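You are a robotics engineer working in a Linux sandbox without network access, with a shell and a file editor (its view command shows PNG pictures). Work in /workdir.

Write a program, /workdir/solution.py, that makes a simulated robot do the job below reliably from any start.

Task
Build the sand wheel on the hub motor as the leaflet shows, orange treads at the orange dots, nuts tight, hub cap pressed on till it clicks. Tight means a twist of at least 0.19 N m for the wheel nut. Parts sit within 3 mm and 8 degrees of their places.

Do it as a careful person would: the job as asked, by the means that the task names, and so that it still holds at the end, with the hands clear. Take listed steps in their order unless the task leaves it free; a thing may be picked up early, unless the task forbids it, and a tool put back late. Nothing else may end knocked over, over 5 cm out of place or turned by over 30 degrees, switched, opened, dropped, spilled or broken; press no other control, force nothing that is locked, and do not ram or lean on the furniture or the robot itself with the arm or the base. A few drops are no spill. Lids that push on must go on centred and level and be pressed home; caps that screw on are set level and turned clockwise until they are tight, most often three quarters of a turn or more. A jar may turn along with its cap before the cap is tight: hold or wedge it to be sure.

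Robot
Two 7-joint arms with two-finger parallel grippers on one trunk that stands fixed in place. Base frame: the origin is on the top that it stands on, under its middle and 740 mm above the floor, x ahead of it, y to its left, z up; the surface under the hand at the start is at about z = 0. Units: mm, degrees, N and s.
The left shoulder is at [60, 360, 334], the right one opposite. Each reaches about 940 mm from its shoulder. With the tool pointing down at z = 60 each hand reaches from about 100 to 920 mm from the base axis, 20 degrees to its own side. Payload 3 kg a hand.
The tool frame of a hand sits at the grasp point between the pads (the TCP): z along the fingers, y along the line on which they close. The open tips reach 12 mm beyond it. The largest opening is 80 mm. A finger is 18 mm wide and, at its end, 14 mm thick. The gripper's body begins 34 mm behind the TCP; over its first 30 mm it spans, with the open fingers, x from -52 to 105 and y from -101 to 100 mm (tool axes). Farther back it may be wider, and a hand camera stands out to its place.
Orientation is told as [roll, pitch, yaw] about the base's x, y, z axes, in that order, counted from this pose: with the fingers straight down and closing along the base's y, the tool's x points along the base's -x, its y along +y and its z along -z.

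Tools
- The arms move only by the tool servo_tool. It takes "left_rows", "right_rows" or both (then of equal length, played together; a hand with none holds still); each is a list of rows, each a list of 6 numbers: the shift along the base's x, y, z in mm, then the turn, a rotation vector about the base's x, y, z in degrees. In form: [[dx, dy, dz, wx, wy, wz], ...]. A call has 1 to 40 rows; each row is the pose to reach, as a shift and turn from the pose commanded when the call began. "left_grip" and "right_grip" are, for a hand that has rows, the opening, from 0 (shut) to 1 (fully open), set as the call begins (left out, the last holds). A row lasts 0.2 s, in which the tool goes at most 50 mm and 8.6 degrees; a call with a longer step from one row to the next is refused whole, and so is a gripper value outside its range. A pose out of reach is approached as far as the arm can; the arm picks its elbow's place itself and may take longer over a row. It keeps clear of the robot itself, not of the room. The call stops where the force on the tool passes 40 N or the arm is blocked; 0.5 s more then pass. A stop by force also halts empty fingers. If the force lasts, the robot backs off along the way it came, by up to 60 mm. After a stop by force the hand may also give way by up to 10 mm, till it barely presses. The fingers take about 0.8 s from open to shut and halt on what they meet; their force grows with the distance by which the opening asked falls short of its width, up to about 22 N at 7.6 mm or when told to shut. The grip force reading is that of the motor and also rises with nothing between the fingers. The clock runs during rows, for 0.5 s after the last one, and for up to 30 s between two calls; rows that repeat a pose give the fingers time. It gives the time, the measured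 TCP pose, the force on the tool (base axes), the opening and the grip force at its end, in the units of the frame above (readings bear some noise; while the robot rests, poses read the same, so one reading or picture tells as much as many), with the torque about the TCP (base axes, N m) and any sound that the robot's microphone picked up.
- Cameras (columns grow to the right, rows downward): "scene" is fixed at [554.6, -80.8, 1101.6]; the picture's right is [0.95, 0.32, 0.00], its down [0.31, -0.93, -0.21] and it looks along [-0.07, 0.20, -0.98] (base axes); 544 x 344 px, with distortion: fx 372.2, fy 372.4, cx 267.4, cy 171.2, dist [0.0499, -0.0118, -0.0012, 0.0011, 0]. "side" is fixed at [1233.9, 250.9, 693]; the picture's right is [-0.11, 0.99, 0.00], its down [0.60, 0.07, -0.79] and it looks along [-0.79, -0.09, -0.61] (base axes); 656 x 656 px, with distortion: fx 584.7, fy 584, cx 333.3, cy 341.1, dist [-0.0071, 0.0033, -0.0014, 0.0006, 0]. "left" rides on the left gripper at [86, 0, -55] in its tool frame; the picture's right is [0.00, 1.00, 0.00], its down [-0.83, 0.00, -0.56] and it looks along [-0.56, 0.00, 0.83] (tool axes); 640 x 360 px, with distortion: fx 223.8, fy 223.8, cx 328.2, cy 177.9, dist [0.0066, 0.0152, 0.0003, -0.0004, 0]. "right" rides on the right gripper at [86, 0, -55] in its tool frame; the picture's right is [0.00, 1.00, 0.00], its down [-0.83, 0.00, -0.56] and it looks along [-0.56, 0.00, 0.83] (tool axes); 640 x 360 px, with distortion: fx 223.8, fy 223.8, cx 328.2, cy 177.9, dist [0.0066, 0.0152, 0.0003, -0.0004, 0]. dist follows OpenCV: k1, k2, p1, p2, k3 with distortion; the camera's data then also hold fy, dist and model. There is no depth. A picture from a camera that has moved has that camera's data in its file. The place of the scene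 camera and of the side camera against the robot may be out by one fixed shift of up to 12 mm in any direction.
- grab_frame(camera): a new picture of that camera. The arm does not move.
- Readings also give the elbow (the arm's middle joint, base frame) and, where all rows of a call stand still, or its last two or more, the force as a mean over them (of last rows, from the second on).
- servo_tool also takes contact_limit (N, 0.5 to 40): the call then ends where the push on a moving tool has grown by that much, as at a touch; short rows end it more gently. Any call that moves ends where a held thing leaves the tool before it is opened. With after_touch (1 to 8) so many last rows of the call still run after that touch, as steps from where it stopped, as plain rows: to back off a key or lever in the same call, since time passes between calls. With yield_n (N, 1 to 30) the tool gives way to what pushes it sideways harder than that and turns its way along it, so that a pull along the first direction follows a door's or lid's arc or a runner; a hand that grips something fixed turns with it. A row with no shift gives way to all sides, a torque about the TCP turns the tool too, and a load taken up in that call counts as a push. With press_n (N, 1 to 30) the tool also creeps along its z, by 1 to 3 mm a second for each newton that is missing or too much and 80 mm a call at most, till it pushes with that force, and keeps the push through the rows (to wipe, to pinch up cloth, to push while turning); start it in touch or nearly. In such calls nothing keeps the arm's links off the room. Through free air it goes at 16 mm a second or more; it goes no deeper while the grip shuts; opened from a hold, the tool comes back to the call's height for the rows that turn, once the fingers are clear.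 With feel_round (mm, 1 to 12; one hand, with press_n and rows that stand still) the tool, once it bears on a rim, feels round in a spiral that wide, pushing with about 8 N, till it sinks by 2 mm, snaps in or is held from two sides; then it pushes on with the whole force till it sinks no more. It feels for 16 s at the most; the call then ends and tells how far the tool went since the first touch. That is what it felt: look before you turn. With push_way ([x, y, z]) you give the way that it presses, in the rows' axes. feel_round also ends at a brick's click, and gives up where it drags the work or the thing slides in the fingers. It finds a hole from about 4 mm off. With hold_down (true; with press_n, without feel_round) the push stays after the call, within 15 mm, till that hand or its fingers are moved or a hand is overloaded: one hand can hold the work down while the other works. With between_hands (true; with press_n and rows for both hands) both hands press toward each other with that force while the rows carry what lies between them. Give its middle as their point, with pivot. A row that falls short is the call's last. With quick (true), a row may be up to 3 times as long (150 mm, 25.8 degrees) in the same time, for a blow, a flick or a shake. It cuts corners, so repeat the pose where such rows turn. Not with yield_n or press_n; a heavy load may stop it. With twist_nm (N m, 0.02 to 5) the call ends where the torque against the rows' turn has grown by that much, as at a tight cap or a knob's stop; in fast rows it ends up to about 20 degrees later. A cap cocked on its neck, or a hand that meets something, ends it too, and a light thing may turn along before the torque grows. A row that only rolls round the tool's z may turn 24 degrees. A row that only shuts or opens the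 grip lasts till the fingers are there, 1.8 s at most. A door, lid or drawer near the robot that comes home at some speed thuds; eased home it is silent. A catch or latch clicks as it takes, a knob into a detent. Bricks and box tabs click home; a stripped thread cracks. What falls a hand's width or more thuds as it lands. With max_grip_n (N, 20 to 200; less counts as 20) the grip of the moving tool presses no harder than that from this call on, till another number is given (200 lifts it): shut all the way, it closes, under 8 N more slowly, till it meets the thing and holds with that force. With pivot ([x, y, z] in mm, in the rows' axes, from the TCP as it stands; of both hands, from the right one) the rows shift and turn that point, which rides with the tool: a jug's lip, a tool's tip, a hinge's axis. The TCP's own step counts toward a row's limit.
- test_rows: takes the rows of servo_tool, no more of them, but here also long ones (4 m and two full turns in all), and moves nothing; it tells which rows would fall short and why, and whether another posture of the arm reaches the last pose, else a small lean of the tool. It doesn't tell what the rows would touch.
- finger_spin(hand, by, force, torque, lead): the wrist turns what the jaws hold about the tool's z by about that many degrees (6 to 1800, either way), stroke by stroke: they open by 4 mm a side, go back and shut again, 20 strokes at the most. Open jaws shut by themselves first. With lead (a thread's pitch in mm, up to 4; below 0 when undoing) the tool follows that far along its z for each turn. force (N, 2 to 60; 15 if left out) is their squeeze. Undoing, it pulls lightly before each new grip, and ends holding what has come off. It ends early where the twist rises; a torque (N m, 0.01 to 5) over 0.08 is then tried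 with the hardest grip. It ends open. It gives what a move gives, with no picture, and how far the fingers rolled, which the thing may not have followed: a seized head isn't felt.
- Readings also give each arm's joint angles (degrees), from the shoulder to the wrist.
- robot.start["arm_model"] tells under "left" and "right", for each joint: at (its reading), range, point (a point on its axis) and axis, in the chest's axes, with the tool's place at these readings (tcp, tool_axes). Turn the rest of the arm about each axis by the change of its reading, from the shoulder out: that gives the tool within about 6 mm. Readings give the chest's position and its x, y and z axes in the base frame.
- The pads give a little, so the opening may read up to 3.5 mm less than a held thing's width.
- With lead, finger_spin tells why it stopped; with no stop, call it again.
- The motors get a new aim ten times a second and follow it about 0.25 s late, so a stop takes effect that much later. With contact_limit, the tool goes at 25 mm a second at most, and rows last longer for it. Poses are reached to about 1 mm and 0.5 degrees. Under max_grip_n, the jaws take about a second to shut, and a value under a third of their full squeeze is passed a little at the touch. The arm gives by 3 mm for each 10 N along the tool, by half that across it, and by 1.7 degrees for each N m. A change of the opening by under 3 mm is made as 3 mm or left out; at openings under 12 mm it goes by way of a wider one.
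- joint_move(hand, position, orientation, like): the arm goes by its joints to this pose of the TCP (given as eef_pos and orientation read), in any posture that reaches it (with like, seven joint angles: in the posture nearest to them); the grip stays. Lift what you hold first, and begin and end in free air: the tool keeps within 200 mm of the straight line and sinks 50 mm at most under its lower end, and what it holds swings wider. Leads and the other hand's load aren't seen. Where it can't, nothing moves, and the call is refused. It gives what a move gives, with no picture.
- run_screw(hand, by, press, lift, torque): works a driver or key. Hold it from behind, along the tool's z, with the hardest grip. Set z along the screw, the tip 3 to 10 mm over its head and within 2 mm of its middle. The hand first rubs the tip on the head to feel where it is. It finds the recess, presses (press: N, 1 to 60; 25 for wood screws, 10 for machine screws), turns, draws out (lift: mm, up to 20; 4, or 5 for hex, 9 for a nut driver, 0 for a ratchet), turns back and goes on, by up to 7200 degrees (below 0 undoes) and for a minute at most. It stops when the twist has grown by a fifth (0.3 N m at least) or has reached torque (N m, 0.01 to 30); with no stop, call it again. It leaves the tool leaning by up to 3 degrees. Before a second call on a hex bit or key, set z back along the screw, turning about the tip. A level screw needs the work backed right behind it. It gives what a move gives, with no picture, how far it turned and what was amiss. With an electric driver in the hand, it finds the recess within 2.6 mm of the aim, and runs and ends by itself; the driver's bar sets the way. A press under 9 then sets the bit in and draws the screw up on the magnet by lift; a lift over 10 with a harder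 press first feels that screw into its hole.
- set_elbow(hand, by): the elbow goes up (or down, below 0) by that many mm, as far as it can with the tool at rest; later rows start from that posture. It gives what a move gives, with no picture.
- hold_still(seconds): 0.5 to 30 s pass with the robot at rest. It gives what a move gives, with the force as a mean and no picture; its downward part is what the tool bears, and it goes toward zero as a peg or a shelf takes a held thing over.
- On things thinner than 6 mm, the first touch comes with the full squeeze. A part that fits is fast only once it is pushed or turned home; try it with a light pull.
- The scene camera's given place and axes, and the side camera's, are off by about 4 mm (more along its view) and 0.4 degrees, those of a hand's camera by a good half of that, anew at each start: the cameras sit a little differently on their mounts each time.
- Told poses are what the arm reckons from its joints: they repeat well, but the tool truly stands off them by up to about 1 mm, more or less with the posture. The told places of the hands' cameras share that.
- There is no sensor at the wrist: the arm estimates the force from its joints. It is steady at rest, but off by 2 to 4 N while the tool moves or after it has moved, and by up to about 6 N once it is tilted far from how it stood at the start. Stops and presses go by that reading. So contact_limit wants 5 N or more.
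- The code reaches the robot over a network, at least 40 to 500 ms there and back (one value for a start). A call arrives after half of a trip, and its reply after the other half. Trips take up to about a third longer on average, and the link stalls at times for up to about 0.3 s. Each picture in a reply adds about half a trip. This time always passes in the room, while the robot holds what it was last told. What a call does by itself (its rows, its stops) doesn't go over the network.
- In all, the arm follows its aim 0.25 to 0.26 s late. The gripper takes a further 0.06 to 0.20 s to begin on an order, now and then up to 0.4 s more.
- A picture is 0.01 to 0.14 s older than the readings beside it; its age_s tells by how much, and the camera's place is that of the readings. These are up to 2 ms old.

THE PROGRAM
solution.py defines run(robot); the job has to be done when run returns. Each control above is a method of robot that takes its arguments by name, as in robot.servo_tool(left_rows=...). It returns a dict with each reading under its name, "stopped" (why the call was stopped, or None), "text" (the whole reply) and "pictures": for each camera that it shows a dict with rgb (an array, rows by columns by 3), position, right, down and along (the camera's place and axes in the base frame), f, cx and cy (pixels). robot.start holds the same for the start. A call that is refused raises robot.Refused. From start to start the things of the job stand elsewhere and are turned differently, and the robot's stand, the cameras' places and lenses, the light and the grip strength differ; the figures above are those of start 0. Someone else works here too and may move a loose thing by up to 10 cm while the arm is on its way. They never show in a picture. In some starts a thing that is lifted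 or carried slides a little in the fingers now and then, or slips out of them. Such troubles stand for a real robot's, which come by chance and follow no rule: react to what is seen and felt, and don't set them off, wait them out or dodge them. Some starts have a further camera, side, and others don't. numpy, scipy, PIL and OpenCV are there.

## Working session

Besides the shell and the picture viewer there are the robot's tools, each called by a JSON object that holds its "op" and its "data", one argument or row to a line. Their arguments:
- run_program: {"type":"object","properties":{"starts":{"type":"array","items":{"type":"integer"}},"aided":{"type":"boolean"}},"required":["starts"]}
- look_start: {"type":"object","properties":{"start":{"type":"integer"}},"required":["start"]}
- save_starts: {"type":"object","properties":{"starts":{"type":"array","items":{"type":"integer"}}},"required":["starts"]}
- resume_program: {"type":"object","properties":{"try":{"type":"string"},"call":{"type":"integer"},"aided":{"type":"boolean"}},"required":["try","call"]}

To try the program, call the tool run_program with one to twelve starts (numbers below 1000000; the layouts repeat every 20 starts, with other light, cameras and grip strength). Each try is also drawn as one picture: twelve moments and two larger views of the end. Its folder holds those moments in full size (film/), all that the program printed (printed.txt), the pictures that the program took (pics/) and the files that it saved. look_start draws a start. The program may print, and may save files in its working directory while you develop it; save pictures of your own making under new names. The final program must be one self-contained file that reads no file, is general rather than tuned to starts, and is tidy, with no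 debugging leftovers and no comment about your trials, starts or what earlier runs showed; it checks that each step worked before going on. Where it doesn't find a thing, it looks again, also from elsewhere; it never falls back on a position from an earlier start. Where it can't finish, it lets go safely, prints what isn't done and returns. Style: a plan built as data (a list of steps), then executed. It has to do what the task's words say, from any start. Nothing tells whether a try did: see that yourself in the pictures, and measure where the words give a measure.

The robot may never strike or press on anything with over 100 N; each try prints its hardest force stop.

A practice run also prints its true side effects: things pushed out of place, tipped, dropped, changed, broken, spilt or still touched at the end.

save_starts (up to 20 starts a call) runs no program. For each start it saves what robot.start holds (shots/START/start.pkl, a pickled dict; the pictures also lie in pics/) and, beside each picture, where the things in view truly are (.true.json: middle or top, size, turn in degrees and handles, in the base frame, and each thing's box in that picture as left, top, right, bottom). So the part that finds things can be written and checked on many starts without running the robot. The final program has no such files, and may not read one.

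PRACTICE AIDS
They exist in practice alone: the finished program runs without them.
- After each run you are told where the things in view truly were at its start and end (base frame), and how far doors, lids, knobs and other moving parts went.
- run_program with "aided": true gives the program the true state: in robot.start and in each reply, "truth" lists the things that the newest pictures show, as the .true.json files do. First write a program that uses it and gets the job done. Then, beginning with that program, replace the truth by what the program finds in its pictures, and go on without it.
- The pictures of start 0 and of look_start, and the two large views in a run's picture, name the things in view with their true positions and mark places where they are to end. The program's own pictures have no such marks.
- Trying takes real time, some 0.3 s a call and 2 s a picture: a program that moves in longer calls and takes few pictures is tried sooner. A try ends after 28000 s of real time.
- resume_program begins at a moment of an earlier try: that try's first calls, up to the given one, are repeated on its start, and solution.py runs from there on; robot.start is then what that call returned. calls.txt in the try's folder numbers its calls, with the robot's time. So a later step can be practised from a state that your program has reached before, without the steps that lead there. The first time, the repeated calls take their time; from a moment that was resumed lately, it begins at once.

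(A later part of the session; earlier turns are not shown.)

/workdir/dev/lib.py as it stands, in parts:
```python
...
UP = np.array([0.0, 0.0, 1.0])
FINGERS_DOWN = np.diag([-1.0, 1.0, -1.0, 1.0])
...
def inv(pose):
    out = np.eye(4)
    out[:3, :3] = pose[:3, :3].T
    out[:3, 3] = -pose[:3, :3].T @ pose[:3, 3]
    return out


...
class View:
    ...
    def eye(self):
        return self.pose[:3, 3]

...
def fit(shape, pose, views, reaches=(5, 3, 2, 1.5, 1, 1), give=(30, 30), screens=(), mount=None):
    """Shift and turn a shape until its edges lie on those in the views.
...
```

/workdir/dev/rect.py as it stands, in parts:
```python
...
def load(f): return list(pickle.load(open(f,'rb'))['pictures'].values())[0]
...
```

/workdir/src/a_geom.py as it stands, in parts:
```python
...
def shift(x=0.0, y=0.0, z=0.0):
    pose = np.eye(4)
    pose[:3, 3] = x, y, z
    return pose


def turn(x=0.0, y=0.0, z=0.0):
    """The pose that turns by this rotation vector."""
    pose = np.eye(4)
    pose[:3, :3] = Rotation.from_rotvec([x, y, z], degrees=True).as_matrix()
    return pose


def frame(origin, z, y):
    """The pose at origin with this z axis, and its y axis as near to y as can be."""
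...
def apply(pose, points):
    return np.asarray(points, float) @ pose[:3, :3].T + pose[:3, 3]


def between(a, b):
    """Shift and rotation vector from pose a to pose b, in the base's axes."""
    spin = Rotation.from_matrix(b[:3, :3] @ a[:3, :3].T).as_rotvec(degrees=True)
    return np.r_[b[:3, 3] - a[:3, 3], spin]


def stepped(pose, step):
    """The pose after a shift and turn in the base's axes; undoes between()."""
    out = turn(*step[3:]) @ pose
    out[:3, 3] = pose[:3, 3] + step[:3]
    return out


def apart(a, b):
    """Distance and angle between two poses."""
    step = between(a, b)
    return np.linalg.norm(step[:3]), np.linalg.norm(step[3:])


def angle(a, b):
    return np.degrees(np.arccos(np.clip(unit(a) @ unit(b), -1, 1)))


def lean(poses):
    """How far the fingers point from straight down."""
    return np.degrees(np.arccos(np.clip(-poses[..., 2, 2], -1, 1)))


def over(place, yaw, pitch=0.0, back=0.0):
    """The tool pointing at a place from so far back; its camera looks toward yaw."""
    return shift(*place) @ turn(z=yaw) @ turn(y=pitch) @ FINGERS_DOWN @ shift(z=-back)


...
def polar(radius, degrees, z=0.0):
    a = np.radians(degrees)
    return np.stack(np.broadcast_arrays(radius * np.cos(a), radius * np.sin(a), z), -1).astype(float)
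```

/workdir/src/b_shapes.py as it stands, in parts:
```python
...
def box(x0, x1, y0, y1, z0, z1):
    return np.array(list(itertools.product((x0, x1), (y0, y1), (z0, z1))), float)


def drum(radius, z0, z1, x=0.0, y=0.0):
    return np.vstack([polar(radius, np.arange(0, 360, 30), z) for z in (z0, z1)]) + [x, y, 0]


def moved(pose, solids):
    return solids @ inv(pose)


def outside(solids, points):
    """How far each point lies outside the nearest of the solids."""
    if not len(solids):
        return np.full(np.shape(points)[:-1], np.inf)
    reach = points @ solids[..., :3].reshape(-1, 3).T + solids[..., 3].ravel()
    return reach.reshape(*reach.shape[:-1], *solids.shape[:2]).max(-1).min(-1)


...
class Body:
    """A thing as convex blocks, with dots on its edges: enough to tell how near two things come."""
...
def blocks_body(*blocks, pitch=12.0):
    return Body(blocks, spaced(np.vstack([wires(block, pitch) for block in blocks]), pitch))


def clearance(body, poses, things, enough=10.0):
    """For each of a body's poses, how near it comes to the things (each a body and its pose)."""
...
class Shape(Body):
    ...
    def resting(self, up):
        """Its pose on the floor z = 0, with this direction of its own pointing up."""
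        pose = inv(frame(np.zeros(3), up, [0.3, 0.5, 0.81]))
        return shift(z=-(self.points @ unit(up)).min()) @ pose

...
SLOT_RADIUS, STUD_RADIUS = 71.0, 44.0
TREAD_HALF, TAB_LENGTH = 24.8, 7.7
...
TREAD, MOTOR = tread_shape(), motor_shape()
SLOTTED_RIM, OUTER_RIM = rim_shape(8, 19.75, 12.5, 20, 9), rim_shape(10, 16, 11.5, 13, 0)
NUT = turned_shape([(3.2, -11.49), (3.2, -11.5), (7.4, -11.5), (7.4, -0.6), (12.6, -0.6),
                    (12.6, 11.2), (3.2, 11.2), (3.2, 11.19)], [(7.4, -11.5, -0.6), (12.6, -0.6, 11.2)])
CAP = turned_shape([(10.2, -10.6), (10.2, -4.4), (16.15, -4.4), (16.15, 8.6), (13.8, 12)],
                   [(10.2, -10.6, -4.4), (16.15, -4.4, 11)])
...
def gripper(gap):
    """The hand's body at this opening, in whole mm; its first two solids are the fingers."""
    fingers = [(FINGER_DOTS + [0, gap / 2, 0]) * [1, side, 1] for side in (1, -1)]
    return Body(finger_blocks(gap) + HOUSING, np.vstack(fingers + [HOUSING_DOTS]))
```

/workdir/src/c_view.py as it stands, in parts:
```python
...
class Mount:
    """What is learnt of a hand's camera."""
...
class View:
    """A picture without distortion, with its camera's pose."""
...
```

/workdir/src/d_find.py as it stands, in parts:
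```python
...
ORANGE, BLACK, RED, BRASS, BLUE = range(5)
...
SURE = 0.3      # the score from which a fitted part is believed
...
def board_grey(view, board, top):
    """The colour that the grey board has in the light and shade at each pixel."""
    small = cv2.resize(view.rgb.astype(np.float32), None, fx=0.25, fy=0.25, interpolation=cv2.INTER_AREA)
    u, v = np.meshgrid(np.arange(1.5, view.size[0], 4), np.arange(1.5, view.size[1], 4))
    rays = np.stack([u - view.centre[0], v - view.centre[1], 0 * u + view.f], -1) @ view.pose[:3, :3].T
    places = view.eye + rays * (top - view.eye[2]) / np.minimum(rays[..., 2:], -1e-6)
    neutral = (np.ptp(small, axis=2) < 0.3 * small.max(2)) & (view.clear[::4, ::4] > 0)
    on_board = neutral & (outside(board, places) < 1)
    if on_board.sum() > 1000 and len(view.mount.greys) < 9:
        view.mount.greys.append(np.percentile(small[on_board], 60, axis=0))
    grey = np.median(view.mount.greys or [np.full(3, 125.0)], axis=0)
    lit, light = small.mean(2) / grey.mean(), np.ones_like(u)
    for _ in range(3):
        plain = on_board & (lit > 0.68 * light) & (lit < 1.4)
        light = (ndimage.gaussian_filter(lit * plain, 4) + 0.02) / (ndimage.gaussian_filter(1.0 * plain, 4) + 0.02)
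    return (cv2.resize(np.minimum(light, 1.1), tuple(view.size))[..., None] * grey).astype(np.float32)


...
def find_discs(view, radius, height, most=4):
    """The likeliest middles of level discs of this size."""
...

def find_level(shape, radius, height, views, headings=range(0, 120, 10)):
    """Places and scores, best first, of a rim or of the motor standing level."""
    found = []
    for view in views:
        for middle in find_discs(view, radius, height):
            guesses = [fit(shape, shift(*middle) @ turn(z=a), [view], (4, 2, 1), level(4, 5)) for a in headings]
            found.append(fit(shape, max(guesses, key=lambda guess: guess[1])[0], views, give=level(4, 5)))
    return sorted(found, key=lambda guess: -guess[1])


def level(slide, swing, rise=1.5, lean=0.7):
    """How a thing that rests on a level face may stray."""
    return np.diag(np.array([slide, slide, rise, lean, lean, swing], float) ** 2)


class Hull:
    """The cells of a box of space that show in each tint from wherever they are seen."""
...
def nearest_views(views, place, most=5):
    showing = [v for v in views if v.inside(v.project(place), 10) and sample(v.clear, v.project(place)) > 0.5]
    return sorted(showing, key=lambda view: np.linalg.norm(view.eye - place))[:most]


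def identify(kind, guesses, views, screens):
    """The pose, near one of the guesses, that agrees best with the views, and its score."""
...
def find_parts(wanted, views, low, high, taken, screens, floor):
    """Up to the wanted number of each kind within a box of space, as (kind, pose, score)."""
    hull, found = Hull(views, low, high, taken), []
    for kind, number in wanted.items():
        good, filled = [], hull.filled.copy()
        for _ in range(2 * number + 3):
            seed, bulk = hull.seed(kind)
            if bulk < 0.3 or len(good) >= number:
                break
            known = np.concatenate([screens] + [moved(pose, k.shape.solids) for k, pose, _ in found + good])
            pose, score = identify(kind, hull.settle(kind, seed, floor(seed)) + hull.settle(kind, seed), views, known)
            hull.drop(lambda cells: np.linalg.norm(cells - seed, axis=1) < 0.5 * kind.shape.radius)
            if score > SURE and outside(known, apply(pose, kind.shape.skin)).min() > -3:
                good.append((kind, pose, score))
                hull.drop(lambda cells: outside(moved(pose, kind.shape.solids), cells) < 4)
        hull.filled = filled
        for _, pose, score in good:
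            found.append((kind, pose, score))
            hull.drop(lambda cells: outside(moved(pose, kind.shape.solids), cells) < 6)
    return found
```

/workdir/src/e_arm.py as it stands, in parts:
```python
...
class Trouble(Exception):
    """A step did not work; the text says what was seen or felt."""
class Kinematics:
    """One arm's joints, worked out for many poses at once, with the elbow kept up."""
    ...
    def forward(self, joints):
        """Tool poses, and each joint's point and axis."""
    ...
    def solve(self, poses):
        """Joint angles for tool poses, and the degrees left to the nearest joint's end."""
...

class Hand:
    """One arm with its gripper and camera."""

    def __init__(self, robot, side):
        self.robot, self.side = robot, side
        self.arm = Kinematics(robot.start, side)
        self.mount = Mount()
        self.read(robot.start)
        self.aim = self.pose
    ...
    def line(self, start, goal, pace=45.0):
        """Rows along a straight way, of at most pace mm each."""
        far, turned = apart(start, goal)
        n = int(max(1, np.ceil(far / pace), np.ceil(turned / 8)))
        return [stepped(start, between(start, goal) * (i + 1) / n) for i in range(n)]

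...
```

```bash
cd /workdir; python3 - <<'E'
p='src/d_find.py'; s=open(p).read()
s=s.replace('''    if on_board.sum() > 1000 and len(view.mount.greys) < 9:
        view.mount.greys.append(np.percentile(small[on_board], 60, axis=0))
    grey = np.median(view.mount.greys or [np.full(3, 125.0)], axis=0)
''','''    grey = usual = np.median(view.mount.greys or [np.full(3, 125.0)], axis=0)
    if on_board.sum() > 100:
        grey = np.percentile(small[on_board], 60, axis=0)
        view.mount.greys.append(grey)
        grey = grey * np.clip(grey.mean(), 0.65 * usual.mean(), 1.3 * usual.mean()) / grey.mean()
''')
open(p,'w').write(s)

p='src/e_arm.py'; s=open(p).read()
s=s[:s.index('class Hand:')]+'''def line(start, goal, pace=45.0):
    """Rows along a straight way, of at most pace mm each."""
    far, turned = apart(start, goal)
    n = int(max(1, np.ceil(far / pace), np.ceil(turned / 8)))
    return [stepped(start, between(start, goal) * (i + 1) / n) for i in range(n)]


class Hand:
    """One arm with its gripper and camera, and the part that it holds."""

    def __init__(self, robot, side, home):
        self.robot, self.side, self.home = robot, side, home
        self.arm, self.mount = Kinematics(robot.start, side), Mount()
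        self.load, self.grasp, self.heard = None, None, ""
        self.read(robot.start)
        self.aim = self.pose

    def read(self, reply):
        side = self.side
        self.pose = shift(*(reply[side + "_eef_pos"] + self.mount.offset))
        told = Rotation.from_euler("xyz", reply[side + "_orientation"], degrees=True)
        self.pose[:3, :3] = told.as_matrix() @ FINGERS_DOWN[:3, :3]
        self.reply, self.gap = reply, reply[side + "_finger_gap"]
        self.heard += str(reply.get("heard", ""))
        if self.load:
            self.load.pose = self.pose @ inv(self.grasp)

    def call(self, tool, **arguments):
        """Use one of the robot's tools. Tells why it was stopped, if it was."""
        try:
            self.read(getattr(self.robot, tool)(**arguments))
        except self.robot.Refused as refusal:
            raise Trouble(f"{tool} was refused: {refusal}")
        self.aim = self.pose
        return self.reply["stopped"]

    def rows(self, poses):
        return {self.side + "_rows": [between(self.aim, pose).tolist() for pose in poses]}

    def play(self, poses, gap=None, **options):
        """Run through these poses, one a row. Tells why it was stopped, if it was."""
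        if gap is not None:
            options[self.side + "_grip"] = float(np.clip(gap / 80, 0, 1))
        for first in range(0, len(poses), 40):
            some = poses[first:first + 40]
            stop = self.call("servo_tool", **self.rows(some), **options)
            if stop:
                return stop
            far, turned = apart(self.pose, some[-1])
            if far < 2 and turned < 1.5:
                self.aim = some[-1]
        return None

    def move(self, goal, pace=45.0, **options):
        """Go straight to a pose."""
        return self.play(line(self.aim, goal, pace) + [goal], **options)

    def set_gap(self, gap):
        self.play([self.aim] * 5, gap)

    def sweep(self, start, goal):
        """Rows along the way that the joints allow, kept from sagging between the two poses."""
        far, turned = apart(start, goal)
        if turned < 20 and np.linalg.norm((goal - start)[:2, 3]) < 150:
            return line(start, goal) if far + turned > 0.1 else []
        joints, margin = self.arm.solve([start, goal])
        if margin.min() < -90:
            return line(start, goal)
        parts = np.linspace(0, 1, 241)
        way = self.arm.forward(joints[0] + np.outer(parts, joints[1] - joints[0]))[0]
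        way[:, 2, 3] = np.maximum(way[:, 2, 3], start[2, 3] + parts * (goal[2, 3] - start[2, 3]))
        way[0], way[-1] = start, goal
        rows = [start]
        for before, pose in zip(way, way[1:]):
            far, turned = apart(rows[-1], pose)
            if far > 45 or turned > 8.2:
                rows.append(before)
        return rows[1:] + [goal]

    def reaches(self, poses):
        """Ask the robot whether the arm can run through these poses."""
        some = np.unique(np.linspace(0, len(poses) - 1, 40).round().astype(int))
        try:
            return "every row is in reach" in self.robot.test_rows(**self.rows([poses[i] for i in some]))["text"]
        except self.robot.Refused:
            return False

    def straighten(self):
        """Bring the arm back to its plain posture, with the tool where it is, if it has strayed far."""
        plain, margin = self.arm.solve(self.pose)
        if margin[0] > 0 and np.abs(plain[0] - self.reply[self.side + "_joint angles"]).max() > 70:
            self.call("joint_move", hand=self.side, position=list(self.reply[self.side + "_eef_pos"]),
                      orientation=list(self.reply[self.side + "_orientation"]), like=plain[0].tolist())

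    def look(self):
        self.call("grab_frame", camera=self.side)
        return View(self.reply["pictures"][self.side], self.mount, self.pose, self.gap)
'''
open(p,'w').write(s)
E
cat > src/f_bench.py <<'E'


# ---------------------------------------------------------------- the kit and the bench

STAND_OFF = 55.0    # from how far back the fingers come to a part, and how far they leave it


class Grasps:
    """Tool poses in a part's frame, with the width gripped, a cost, and whether they can seat it.

    A family is a spot between the pads' middles, the line on which they close, the width there, a
    cost, and how far the fingers may lean when the part is seated (below 0: it can't be)."""

    def __init__(self, shape, families, tilts=range(0, 360, 15), depths=(0, 4)):
        rows = []
        for (spot, closing, width, cost, most), tilt, depth in itertools.product(families, tilts, depths):
            along = -UP if abs(closing[2]) < 0.5 else polar(1, 0)
            pose = frame(spot, along, closing) @ turn(y=tilt) @ shift(z=-3 - depth)
            rows.append((pose, width, cost + depth / 3, lean(pose) < most + 1))
        poses, widths, costs, seating = (np.array(column) for column in zip(*rows))
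        free = np.zeros(len(rows), bool)
        for width in set(widths):
            some = widths == width
            free[some] = clearance(gripper(round(width + 4)), poses[some], [(shape, np.eye(4))], 1.0) > 0
        self.poses, self.widths, self.costs, self.seating = poses[free], widths[free], costs[free], seating[free]


def tread_grasps():
    families = []
    for sign in (1, -1):
        for z, cost, most in ((14, 0, 30), (0, 1, -1), (-14, 0.5, -1)):
            families.append(((4.6, 0, z), sign * polar(1, 90), 52.2, cost + 0.5, most))
        for a, z, cost, most in ((0, 14, 0, 30), (0, -14, 0, -1), (9.5, 0, 1, -1), (8, -9, 1, -1),
                                 (8, 9, 1, -1), (-9, -17, 1.5, -1), (-9, 17, 1.5, -1)):
            families.append((polar(76.1, a, z) - [SLOT_RADIUS, 0, 0], sign * polar(1, a), 25.8, cost, most))
        families.append(((0, 0, -TAB_LENGTH / 2), sign * UP, 2 * TREAD_HALF + TAB_LENGTH, 3, -1))
    return Grasps(TREAD, families)


def round_grasps(shape, spots, every=20, **options):
    """Grasps across a part's axis; a spot is a height, and the rest of a family."""
    return Grasps(shape, [((0, 0, z), polar(1, a), *rest) for z, *rest in spots
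                          for a in range(0, 360, every)], **options)


@dataclass(eq=False)
class Kind:
    name: str
    count: int
    shape: Shape
    tints: tuple
    grasps: Grasps = None
    symmetry: int = 360     # turned by so many degrees, it sits in the wheel as well
    entry: float = 0.0      # the height over its seat at which it begins to engage,
    home: float = 0.0       # below which it may be let go,
    deepest: float = 0.0    # down to which it is pushed,
    rest: float = 0.0       # and at which it then rests


TREAD_GRASPS = tread_grasps()
HUB = Kind("hub motor", 1, MOTOR, ())
WHITE_RIM = Kind("slotted rim", 1, SLOTTED_RIM, (),
                 round_grasps(SLOTTED_RIM, [(19, 39.5, 0, 0)], 60, tilts=[0], depths=[0]), 120, 74.5, 16, 4, 0)
BLUE_RIM = Kind("outer rim", 1, OUTER_RIM, (BLUE,),
                round_grasps(OUTER_RIM, [(11, 32.5, 0, 0)], 30, tilts=[0], depths=[0]), 120, 22, 5, -3, 0)
ORANGE_TREAD = Kind("orange tread", 3, TREAD, (ORANGE,), TREAD_GRASPS, 360, TAB_LENGTH, 4.2, -2, 0)
BLACK_TREAD = Kind("black tread", 6, TREAD, (BLACK,), TREAD_GRASPS, 360, TAB_LENGTH, 4.2, -2, 0)
WHEEL_NUT = Kind("wheel nut", 3, NUT, (BLACK, BRASS), round_grasps(
    NUT, [(11, 25, 0, 15), (5.3, 25, 0.5, -1), (-11, 14.8, 0.5, -1), (-14, 14.8, 1, -1)], depths=[0]),
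    30, 10, 9, 3, 6.5)
HUB_CAP = Kind("hub cap", 1, CAP, (RED,), round_grasps(
    CAP, [(7, 32, 0, 45), (2, 32, 0.5, 45), (-3, 32, 0.5, -1), (-7, 32, 1, -1)], depths=[0]),
    30, 6.5, 4.5, -1, 1.8)
RIMS, SMALL_PARTS = (WHITE_RIM, BLUE_RIM), (ORANGE_TREAD, HUB_CAP, BLACK_TREAD, WHEEL_NUT)


@dataclass(eq=False)
class Part:
    kind: Kind
    pose: np.ndarray
    step: object = None     # the step that has seated it; None while it is loose

    @property
    def place(self):
        return self.pose[:3, 3]


# In the base frame: the table, the robot's own feet, and the side of the table where the leaflet stands.
TABLE = Body([box(-400, 1500, -900, 900, -200, 0)], np.zeros((1, 3)))
FEET = blocks_body(drum(70, 0, 700, 15, 0), drum(95, 0, 400, 60, 360), drum(95, 0, 400, 60, -360), pitch=40)
LEAFLET = blocks_body(np.vstack([box(110, 780, -420, -135, -1, 0), box(110, 780, -400, -290, 274, 275)]), pitch=40)

# From the board's foot under the motor's axis: the board and the holders on it.
FLANGE_HEIGHT, BOARD_TOP = 57.0, 11.0
BOARD = Body([box(-356, 356, -138, 180, -5, BOARD_TOP)], box(-356, 356, -138, 180, 0, BOARD_TOP))
HOLDERS = [(blocks_body(box(-w, w, -d, d, BOARD_TOP, 20), pitch=6), shift(x, y))
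           for w, d, xs, y in ((20, 13, (-320, -237, -154, 154, 237, 320), 76), (20, 13, (154, 237, 320), 142),
                               (2, 2, (-255, -195, -135), 142), (21, 21, (-320,), 144)) for x in xs]
WHOLE_WHEEL = blocks_body(drum(93, FLANGE_HEIGHT, 146), pitch=6)


class Bench:
    """Where the parts are."""

    def __init__(self):
        self.parts, self.board = [], None

    def of(self, *kinds):
        return [part for part in self.parts if part.kind in kinds]

    def loose(self, *kinds):
        return [part for part in self.of(*(kinds or RIMS + SMALL_PARTS)) if part.step is None]

    def missing(self, kinds=RIMS + SMALL_PARTS):
        counts = {kind: kind.count - len(self.of(kind)) for kind in kinds}
        return {kind: count for kind, count in counts.items() if count > 0}

    def bodies(self, *without):
        return [(part.kind.shape, part.pose) for part in self.parts if part not in without]

    def things(self, *without):
        """All that a hand could touch, but these parts."""
        things = [(body, np.eye(4)) for body in (TABLE, FEET, LEAFLET)] + self.bodies(*without)
        if self.board is not None:
            things += [(BOARD, self.board)] + [(body, self.board @ place) for body, place in HOLDERS]
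        return things

    def screens(self, *without):
        """The solids that may hide a part from a camera."""
        return np.concatenate([FEET.solids] + [moved(pose, body.solids) for body, pose in self.bodies(*without)])

    def floor(self, place):
        """The height of the table, the board or the wheel under a place."""
        solids = np.concatenate([moved(self.board, BOARD.solids)] + [
            moved(part.pose, part.kind.shape.solids) for part in self.of(HUB, *RIMS)])
        heights = np.arange(np.floor(place[2]), 0, -1.0)
        below = heights[outside(solids, np.c_[np.tile(place[:2], (len(heights), 1)), heights]) < 0.6]
        return below[0] if len(below) else 0.0

    def free_spots(self, part):
        """Level spots with room round them for a part and a hand, the roomiest first."""
        spots = np.array([(x, y, 0.0) for x in range(-240, 301, 30) for y in (*range(-90, 141, 30), 235, 255)])
        spots = apply(self.board, spots[np.linalg.norm(spots, axis=1) > 150 + part.kind.shape.radius])
        spots[:, 2] = [self.floor(spot + 12 * UP) for spot in spots]
        holders = np.concatenate([moved(self.board @ place, body.solids) for body, place in HOLDERS])
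        room = np.minimum(outside(self.screens(part), spots + 8 * UP), outside(holders, spots + 5 * UP) + 15)
        order = np.argsort(-np.minimum(room, 100) + 0.05 * np.linalg.norm(spots - part.place, axis=1))
        return spots[order[room[order] > part.kind.shape.radius + 20]]

    def take_stock(self, views, low, high):
        """Check the loose parts in a box of space against the views, and look there for the missing ones."""
        for part in self.loose():
            if (low < part.place).all() and (part.place < high).all() and len(nearest_views(views, part.place)) > 2:
                part.pose, score = identify(part.kind, [part.pose], views, self.screens(part))
                if score < SURE:
                    self.parts.remove(part)
        for kind in self.missing(RIMS):
            self.find_rim(kind, views)
        screens, board = self.screens(), moved(self.board, BOARD.solids)
        found = find_parts(self.missing(SMALL_PARTS), views, low, high,
                           lambda cells: (outside(screens, cells) < 4) | (outside(board, cells) < 0),
                           screens, self.floor)
        self.parts += [Part(kind, upright(pose)) for kind, pose, _ in found]

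    def find_rim(self, kind, views):
        found = []
        for view in views:
            guesses = [pose for pose, _ in find_level(kind.shape, 82, BOARD_TOP + 9, view)
                       if outside(self.screens(), pose[:3, 3]) > 20]
            found += [identify(kind, [pose], views, self.screens()) for pose in guesses[:2]]
            if found and max(score for _, score in found) > 0.55:
                break
        pose, score = max(found, key=lambda guess: guess[1], default=(None, 0))
        if score > SURE + 0.1:
            self.parts.append(Part(kind, upright(pose, 1.5)))


def upright(pose, within=4.0):
    """The pose with its z axis made plumb, if it nearly is."""
    for up in (UP, -UP):
        if angle(pose[:3, 2], up) < within:
            return frame(pose[:3, 3], up, pose[:3, 1])
    return pose
E
python3 - <<'E'
p='/workdir/src/d_find.py'; s=open(p).read()
a=s.index('def find_level'); b=s.index('def level(')
s=s[:a]+'''def find_level(shape, radius, height, view, headings=range(0, 120, 10)):
    """Poses and scores, best first, of a rim or of the motor standing level."""
    found = []
    for middle in find_discs(view, radius, height):
        guesses = [fit(shape, shift(*middle) @ turn(z=a), [view], (4, 2, 1), level(4, 5)) for a in headings]
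        found.append(fit(shape, max(guesses, key=lambda guess: guess[1])[0], [view], give=level(4, 5, 4)))
    return sorted(found, key=lambda guess: -guess[1])


'''+s[b:]
s=s.replace('''    hull, found = Hull(views, low, high, taken), []
''','''    if not wanted:
        return []
    hull, found = Hull(views, low, high, taken), []
''')
open(p,'w').write(s)
E
cat > src/g_plan.py <<'E'


# ---------------------------------------------------------------- choosing grasps and ways

LET_GO = 9.0    # by how much the jaws open to let a part go


@dataclass(eq=False)
class Take:
    """A way for a hand to take a part: the number of the grasp, and the opening to come with."""
    hand: Hand
    part: Part
    index: int
    gap: float
    cost: float

    @property
    def grasp(self):
        return self.part.kind.grasps.poses[self.index]

    @property
    def width(self):
        return self.part.kind.grasps.widths[self.index]

    @property
    def tool(self):
        return self.part.pose @ self.grasp


class Planner:
    """Chooses poses and ways that the arms reach without touching anything."""

    def __init__(self, bench, hands):
        self.bench, self.hands = bench, hands
        self.failed = []    # hands and tool poses that have not worked

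    def other(self, hand):
        return self.hands[hand is self.hands[0]]

    @staticmethod
    def arm_room(hand, joints, things):
        """How near the wrist and the forearm come to the things."""
        points = hand.arm.forward(joints)[1]
        middles = points[:, 4:5] + np.linspace(0, 0.6, 4)[:, None] * (points[:, 3:4] - points[:, 4:5])
        large = [moved(pose, body.solids) for body, pose in things if body.reach > 60 and body is not FEET]
        return outside(np.concatenate(large), middles).min(1) - 65

    def costs(self, hand, tools, gaps, things, moves=(shift(z=-20), shift(z=-STAND_OFF)), least=1.0):
        """How awkward it is for a hand to come to each tool pose; infinite where it can't."""
        tools = np.reshape(tools, (-1, 4, 4))
        gaps, costs = np.round(gaps + np.zeros(len(tools))).astype(int), np.full(len(tools), np.inf)
        for gap in set(gaps):
            k, room = np.flatnonzero(gaps == gap), np.full(len(tools), np.inf)
            for move in (np.eye(4), *moves):
                room[k] = np.minimum(room[k], clearance(gripper(gap), tools[k] @ move, things))
                k = k[room[k] > least]
            if len(k):
                joints, margin = hand.arm.solve(tools[k])
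                margin = np.minimum(margin, hand.arm.solve(tools[k] @ shift(z=-STAND_OFF))[1])
                cost = 5 * np.exp(-np.maximum(margin, 0) / 15) + 8 / (np.maximum(room[k], 0) + 1)
                costs[k] = np.where((margin > 5) & (self.arm_room(hand, joints, things) > 0), cost, np.inf)
        return costs

    def shunned(self, hand, tool):
        """How many times the hand has failed at about this pose."""
        return sum(hand is who and np.all(np.less(apart(tool, pose), (25, 14))) for who, pose in self.failed)

    def takes(self, part, things):
        """The ways in which a resting part can be taken."""
        grasps, takes = part.kind.grasps, []
        tools = part.pose @ grasps.poses
        steep = np.flatnonzero(lean(tools) < 62)
        for hand in self.hands:
            costs = [self.costs(hand, tools[steep], grasps.widths[steep] + spare, things) + extra
                     for spare, extra in ((14, 0), (7, 2))]
            for k, wide, narrow in zip(steep, *costs):
                cost = min(wide, narrow) + grasps.costs[k] + (lean(tools[k]) / 22) ** 2
                if np.isfinite(cost) and clearance(gripper(round(grasps.widths[k])), [
                        shift(z=rise) @ tools[k] for rise in (20, 50)], things, 1.0).min() > 0:
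                    takes.append(Take(hand, part, k, grasps.widths[k] + (14 if wide <= narrow else 7), cost))
        return takes

    def lies_free(self, part):
        """Whether the part can be lifted without lifting another."""
        lifted = [shift(z=rise) @ part.pose for rise in (6, 14, 25, 40)]
        return clearance(part.kind.shape, lifted, self.bench.bodies(part), 1.0).min() > -2

    def seat_costs(self, hand, part, grasp, width, seats):
        """How awkward each of the seats is for a part held in this way."""
        tools = seats @ shift(z=part.kind.home) @ grasp
        costs = self.costs(hand, tools, width + LET_GO, self.bench.things(part), least=0.0)
        return np.where(lean(tools) < 52, costs + (lean(tools) / 15) ** 2, np.inf)

    def seating_costs(self, hand, part, seats):
        """For each of a part's grasps, the cost of its best seat."""
        grasps = part.kind.grasps
        costs = np.full(len(grasps.poses), np.inf)
        k = np.flatnonzero(grasps.seating)
        seats = seats[:1] if part.kind.shape.round_part else seats
        tools = seats[:, None] @ shift(z=part.kind.home) @ grasps.poses[k]
        found = self.costs(hand, tools, np.tile(grasps.widths[k] + LET_GO, len(seats)), self.bench.things(part))
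        costs[k] = found.reshape(len(seats), -1).min(0) + (lean(grasps.poses[k]) / 15) ** 2
        if part.kind.shape.round_part:
            twins = np.abs(grasps.poses[k, None, 2] - grasps.poses[None, k, 2]).sum(2) < 0.01
            costs[k] = np.where(twins, costs[k], np.inf).min(1)
        return costs

    def picks(self, parts, seats=None):
        """Ways to take one of the parts: first to seat it at once, then to hand it over, then any."""
        takes = [take for part in [part for part in parts if self.lies_free(part)] or parts
                 for take in self.takes(part, self.bench.things(part))]
        for take in takes:
            take.cost += 6 * self.shunned(take.hand, take.tool) + np.linalg.norm(take.hand.pose[:3, 3] - take.part.place) / 600
        takes.sort(key=lambda take: take.cost)
        if takes and seats is not None:
            ends = {hand: self.seating_costs(hand, takes[0].part, seats) for hand in self.hands}
            direct = sorted((take.cost + ends[take.hand][take.index], i) for i, take in enumerate(takes))
            yield from (takes[i] for cost, i in direct if cost < 22)
            pairs = [(take.cost + cost, i, index) for i, take in enumerate(takes[:250]) for cost, index in
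                     self.partners(take.part, take.grasp, take.width, ends[self.other(take.hand)])[:2]]
            for _, i, index in sorted(pairs)[:60]:
                if self.meeting_places(takes[i].hand, takes[i].part, takes[i].grasp, takes[i].width, index):
                    yield takes[i]
        yield from takes

    @staticmethod
    def partners(part, grasp, width, ends):
        """Costs and numbers of the grasps in which a second hand can take over a held part to seat it."""
        grasps, found = part.kind.grasps, []
        spread = np.degrees(np.arccos(np.clip(grasps.poses[:, :3, 2] @ grasp[:3, 2], -1, 1)))
        able = np.isfinite(ends) & (spread > 85)
        giver = [(gripper(round(gap)), grasp) for gap in (width, width + LET_GO)]
        for size in set(grasps.widths[able]):
            k = np.flatnonzero(able & (grasps.widths == size))
            room = clearance(gripper(round(size + 14)), grasps.poses[k], giver)
            k, room = k[room > 2], room[room > 2]
            room = np.minimum(room, clearance(gripper(round(size)), grasps.poses[k], giver))
            found += [(ends[i] + grasps.costs[i] + 25 / gap, i) for i, gap in zip(k, room) if gap > 2]
        return sorted(found)

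    def meeting_places(self, giver, part, grasp, width, index):
        """Poses for a part, best first, in which the other hand can take it over in this grasp."""
        taker, taken = self.other(giver), part.kind.grasps.poses[index]
        across = (taken[:3, 2] - grasp[:3, 2]) * (1 if giver.side == "left" else -1)
        own = inv(frame(np.zeros(3), across, -taken[:3, 2] - grasp[:3, 2] + 1e-3 * taken[:3, 0]))
        places = np.array([self.bench.board @ shift(x, 110, z) @ frame(np.zeros(3), polar(1, a), UP) @ turn(z=roll) @ own
                           for x, z in ((190, 215), (-150, 240), (120, 300))
                           for a in (65, 90, 115) for roll in range(-90, 91, 30)])
        things, costs = self.bench.things(part), 0.0
        for hand, held, gap in ((giver, grasp, width), (taker, taken, part.kind.grasps.widths[index])):
            costs += self.costs(hand, places @ held, gap + 14, things, least=9.0) + (lean(places @ held) / 70) ** 2
        costs += places[:, 2, 3] / 100
        return [places[i] for i in np.argsort(costs)[:6] if np.isfinite(costs[i])]

    def resting_places(self, hand):
        """Poses, best first, in which the held part could be set down on a free spot."""
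        part, spots = hand.load, self.bench.free_spots(hand.load)[:30:3]
        rests = [part.kind.shape.resting(up) for up in part.kind.shape.rests]
        if part.kind.shape.round_part:
            rests += [rests[-1] @ turn(z=a) for a in range(30, 360, 30)]
        found = [(shift(*spot) @ turn(z=a) @ rest, 4 * min(i, 3) + 0.3 * j) for i, rest in enumerate(rests)
                 for j, spot in enumerate(spots) for a in range(0, 360, 45) if lean(rest @ hand.grasp) < 65]
        if not found:
            return []
        places, costs = (np.array(column) for column in zip(*found))
        tools = places @ hand.grasp
        costs = costs + (lean(tools) / 30) ** 2 + self.costs(hand, tools, hand.gap + LET_GO, self.bench.things(part), least=0.0)
        return [places[i] for i in np.argsort(costs)[:12] if np.isfinite(costs[i])]

    def way(self, hand, goal, gap=None, then=()):
        """Rows through free air to the goal, from which the arm can go on through `then`; or None."""
        other = self.other(hand)
        things = self.bench.things(hand.load) + [(gripper(round(other.gap)), other.pose)]
        moving = [(gripper(round(max(hand.gap, gap or 0))), np.eye(4))]
        moving += [(hand.load.kind.shape, inv(hand.grasp))] if hand.load else []
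        dots = np.vstack([apply(pose, body.dots) for body, pose in moving])

        def raised(pose, height):
            return shift(z=max(0.0, height - apply(pose, dots)[:, 2].min())) @ pose

        def is_clear(rows):
            poses = np.array([pose for a, b in zip([hand.aim] + rows, rows) for pose in line(a, b, 23)])
            room = np.min([clearance(body, poses @ pose, things, 16.0) for body, pose in moving], 0)
            gone = [np.array([sum(apart(pose, end)) for pose in poses]) for end in (hand.aim, goal)]
            need = np.minimum(15, np.minimum(room[0] - 3 + 0.1 * gone[0], room[-1] - 3 + 0.1 * gone[1]))
            joints, margin = hand.arm.solve(poses)
            return room[-1] > 0 and (room > need).all() and self.arm_room(hand, joints, things).min() > 0

        back, asked = shift(z=-80), 0
        hub = over(apply(self.bench.board, [0, 60, 0]) if self.bench.board is not None else goal[:3, 3], 0)
        detours = [([], []), ([], [goal @ back]), ([hand.aim @ back], []), ([hand.aim @ back], [goal @ back])]
        for middle, (leave, arrive), height in itertools.product(([], [hub]), detours, (95, 165, 300)):
            ends = [(leave or [hand.aim])[0], *middle, (arrive or [goal])[0]]
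            stops = [hand.aim, *leave, *(raised(pose, height) for pose in ends), *arrive, goal]
            if apart(hand.aim, goal)[0] < 70 and apart(hand.aim, goal)[1] < 20 and not asked and height == 95:
                stops = [hand.aim, goal]
            rows = [row for a, b in zip(stops, stops[1:]) for row in hand.sweep(a, b)] + [goal]
            if is_clear(rows):
                if hand.reaches(rows + list(then)):
                    return rows
                asked += 1
                if asked > 2:
                    break
        return None
E
```

```text
(no output)
```

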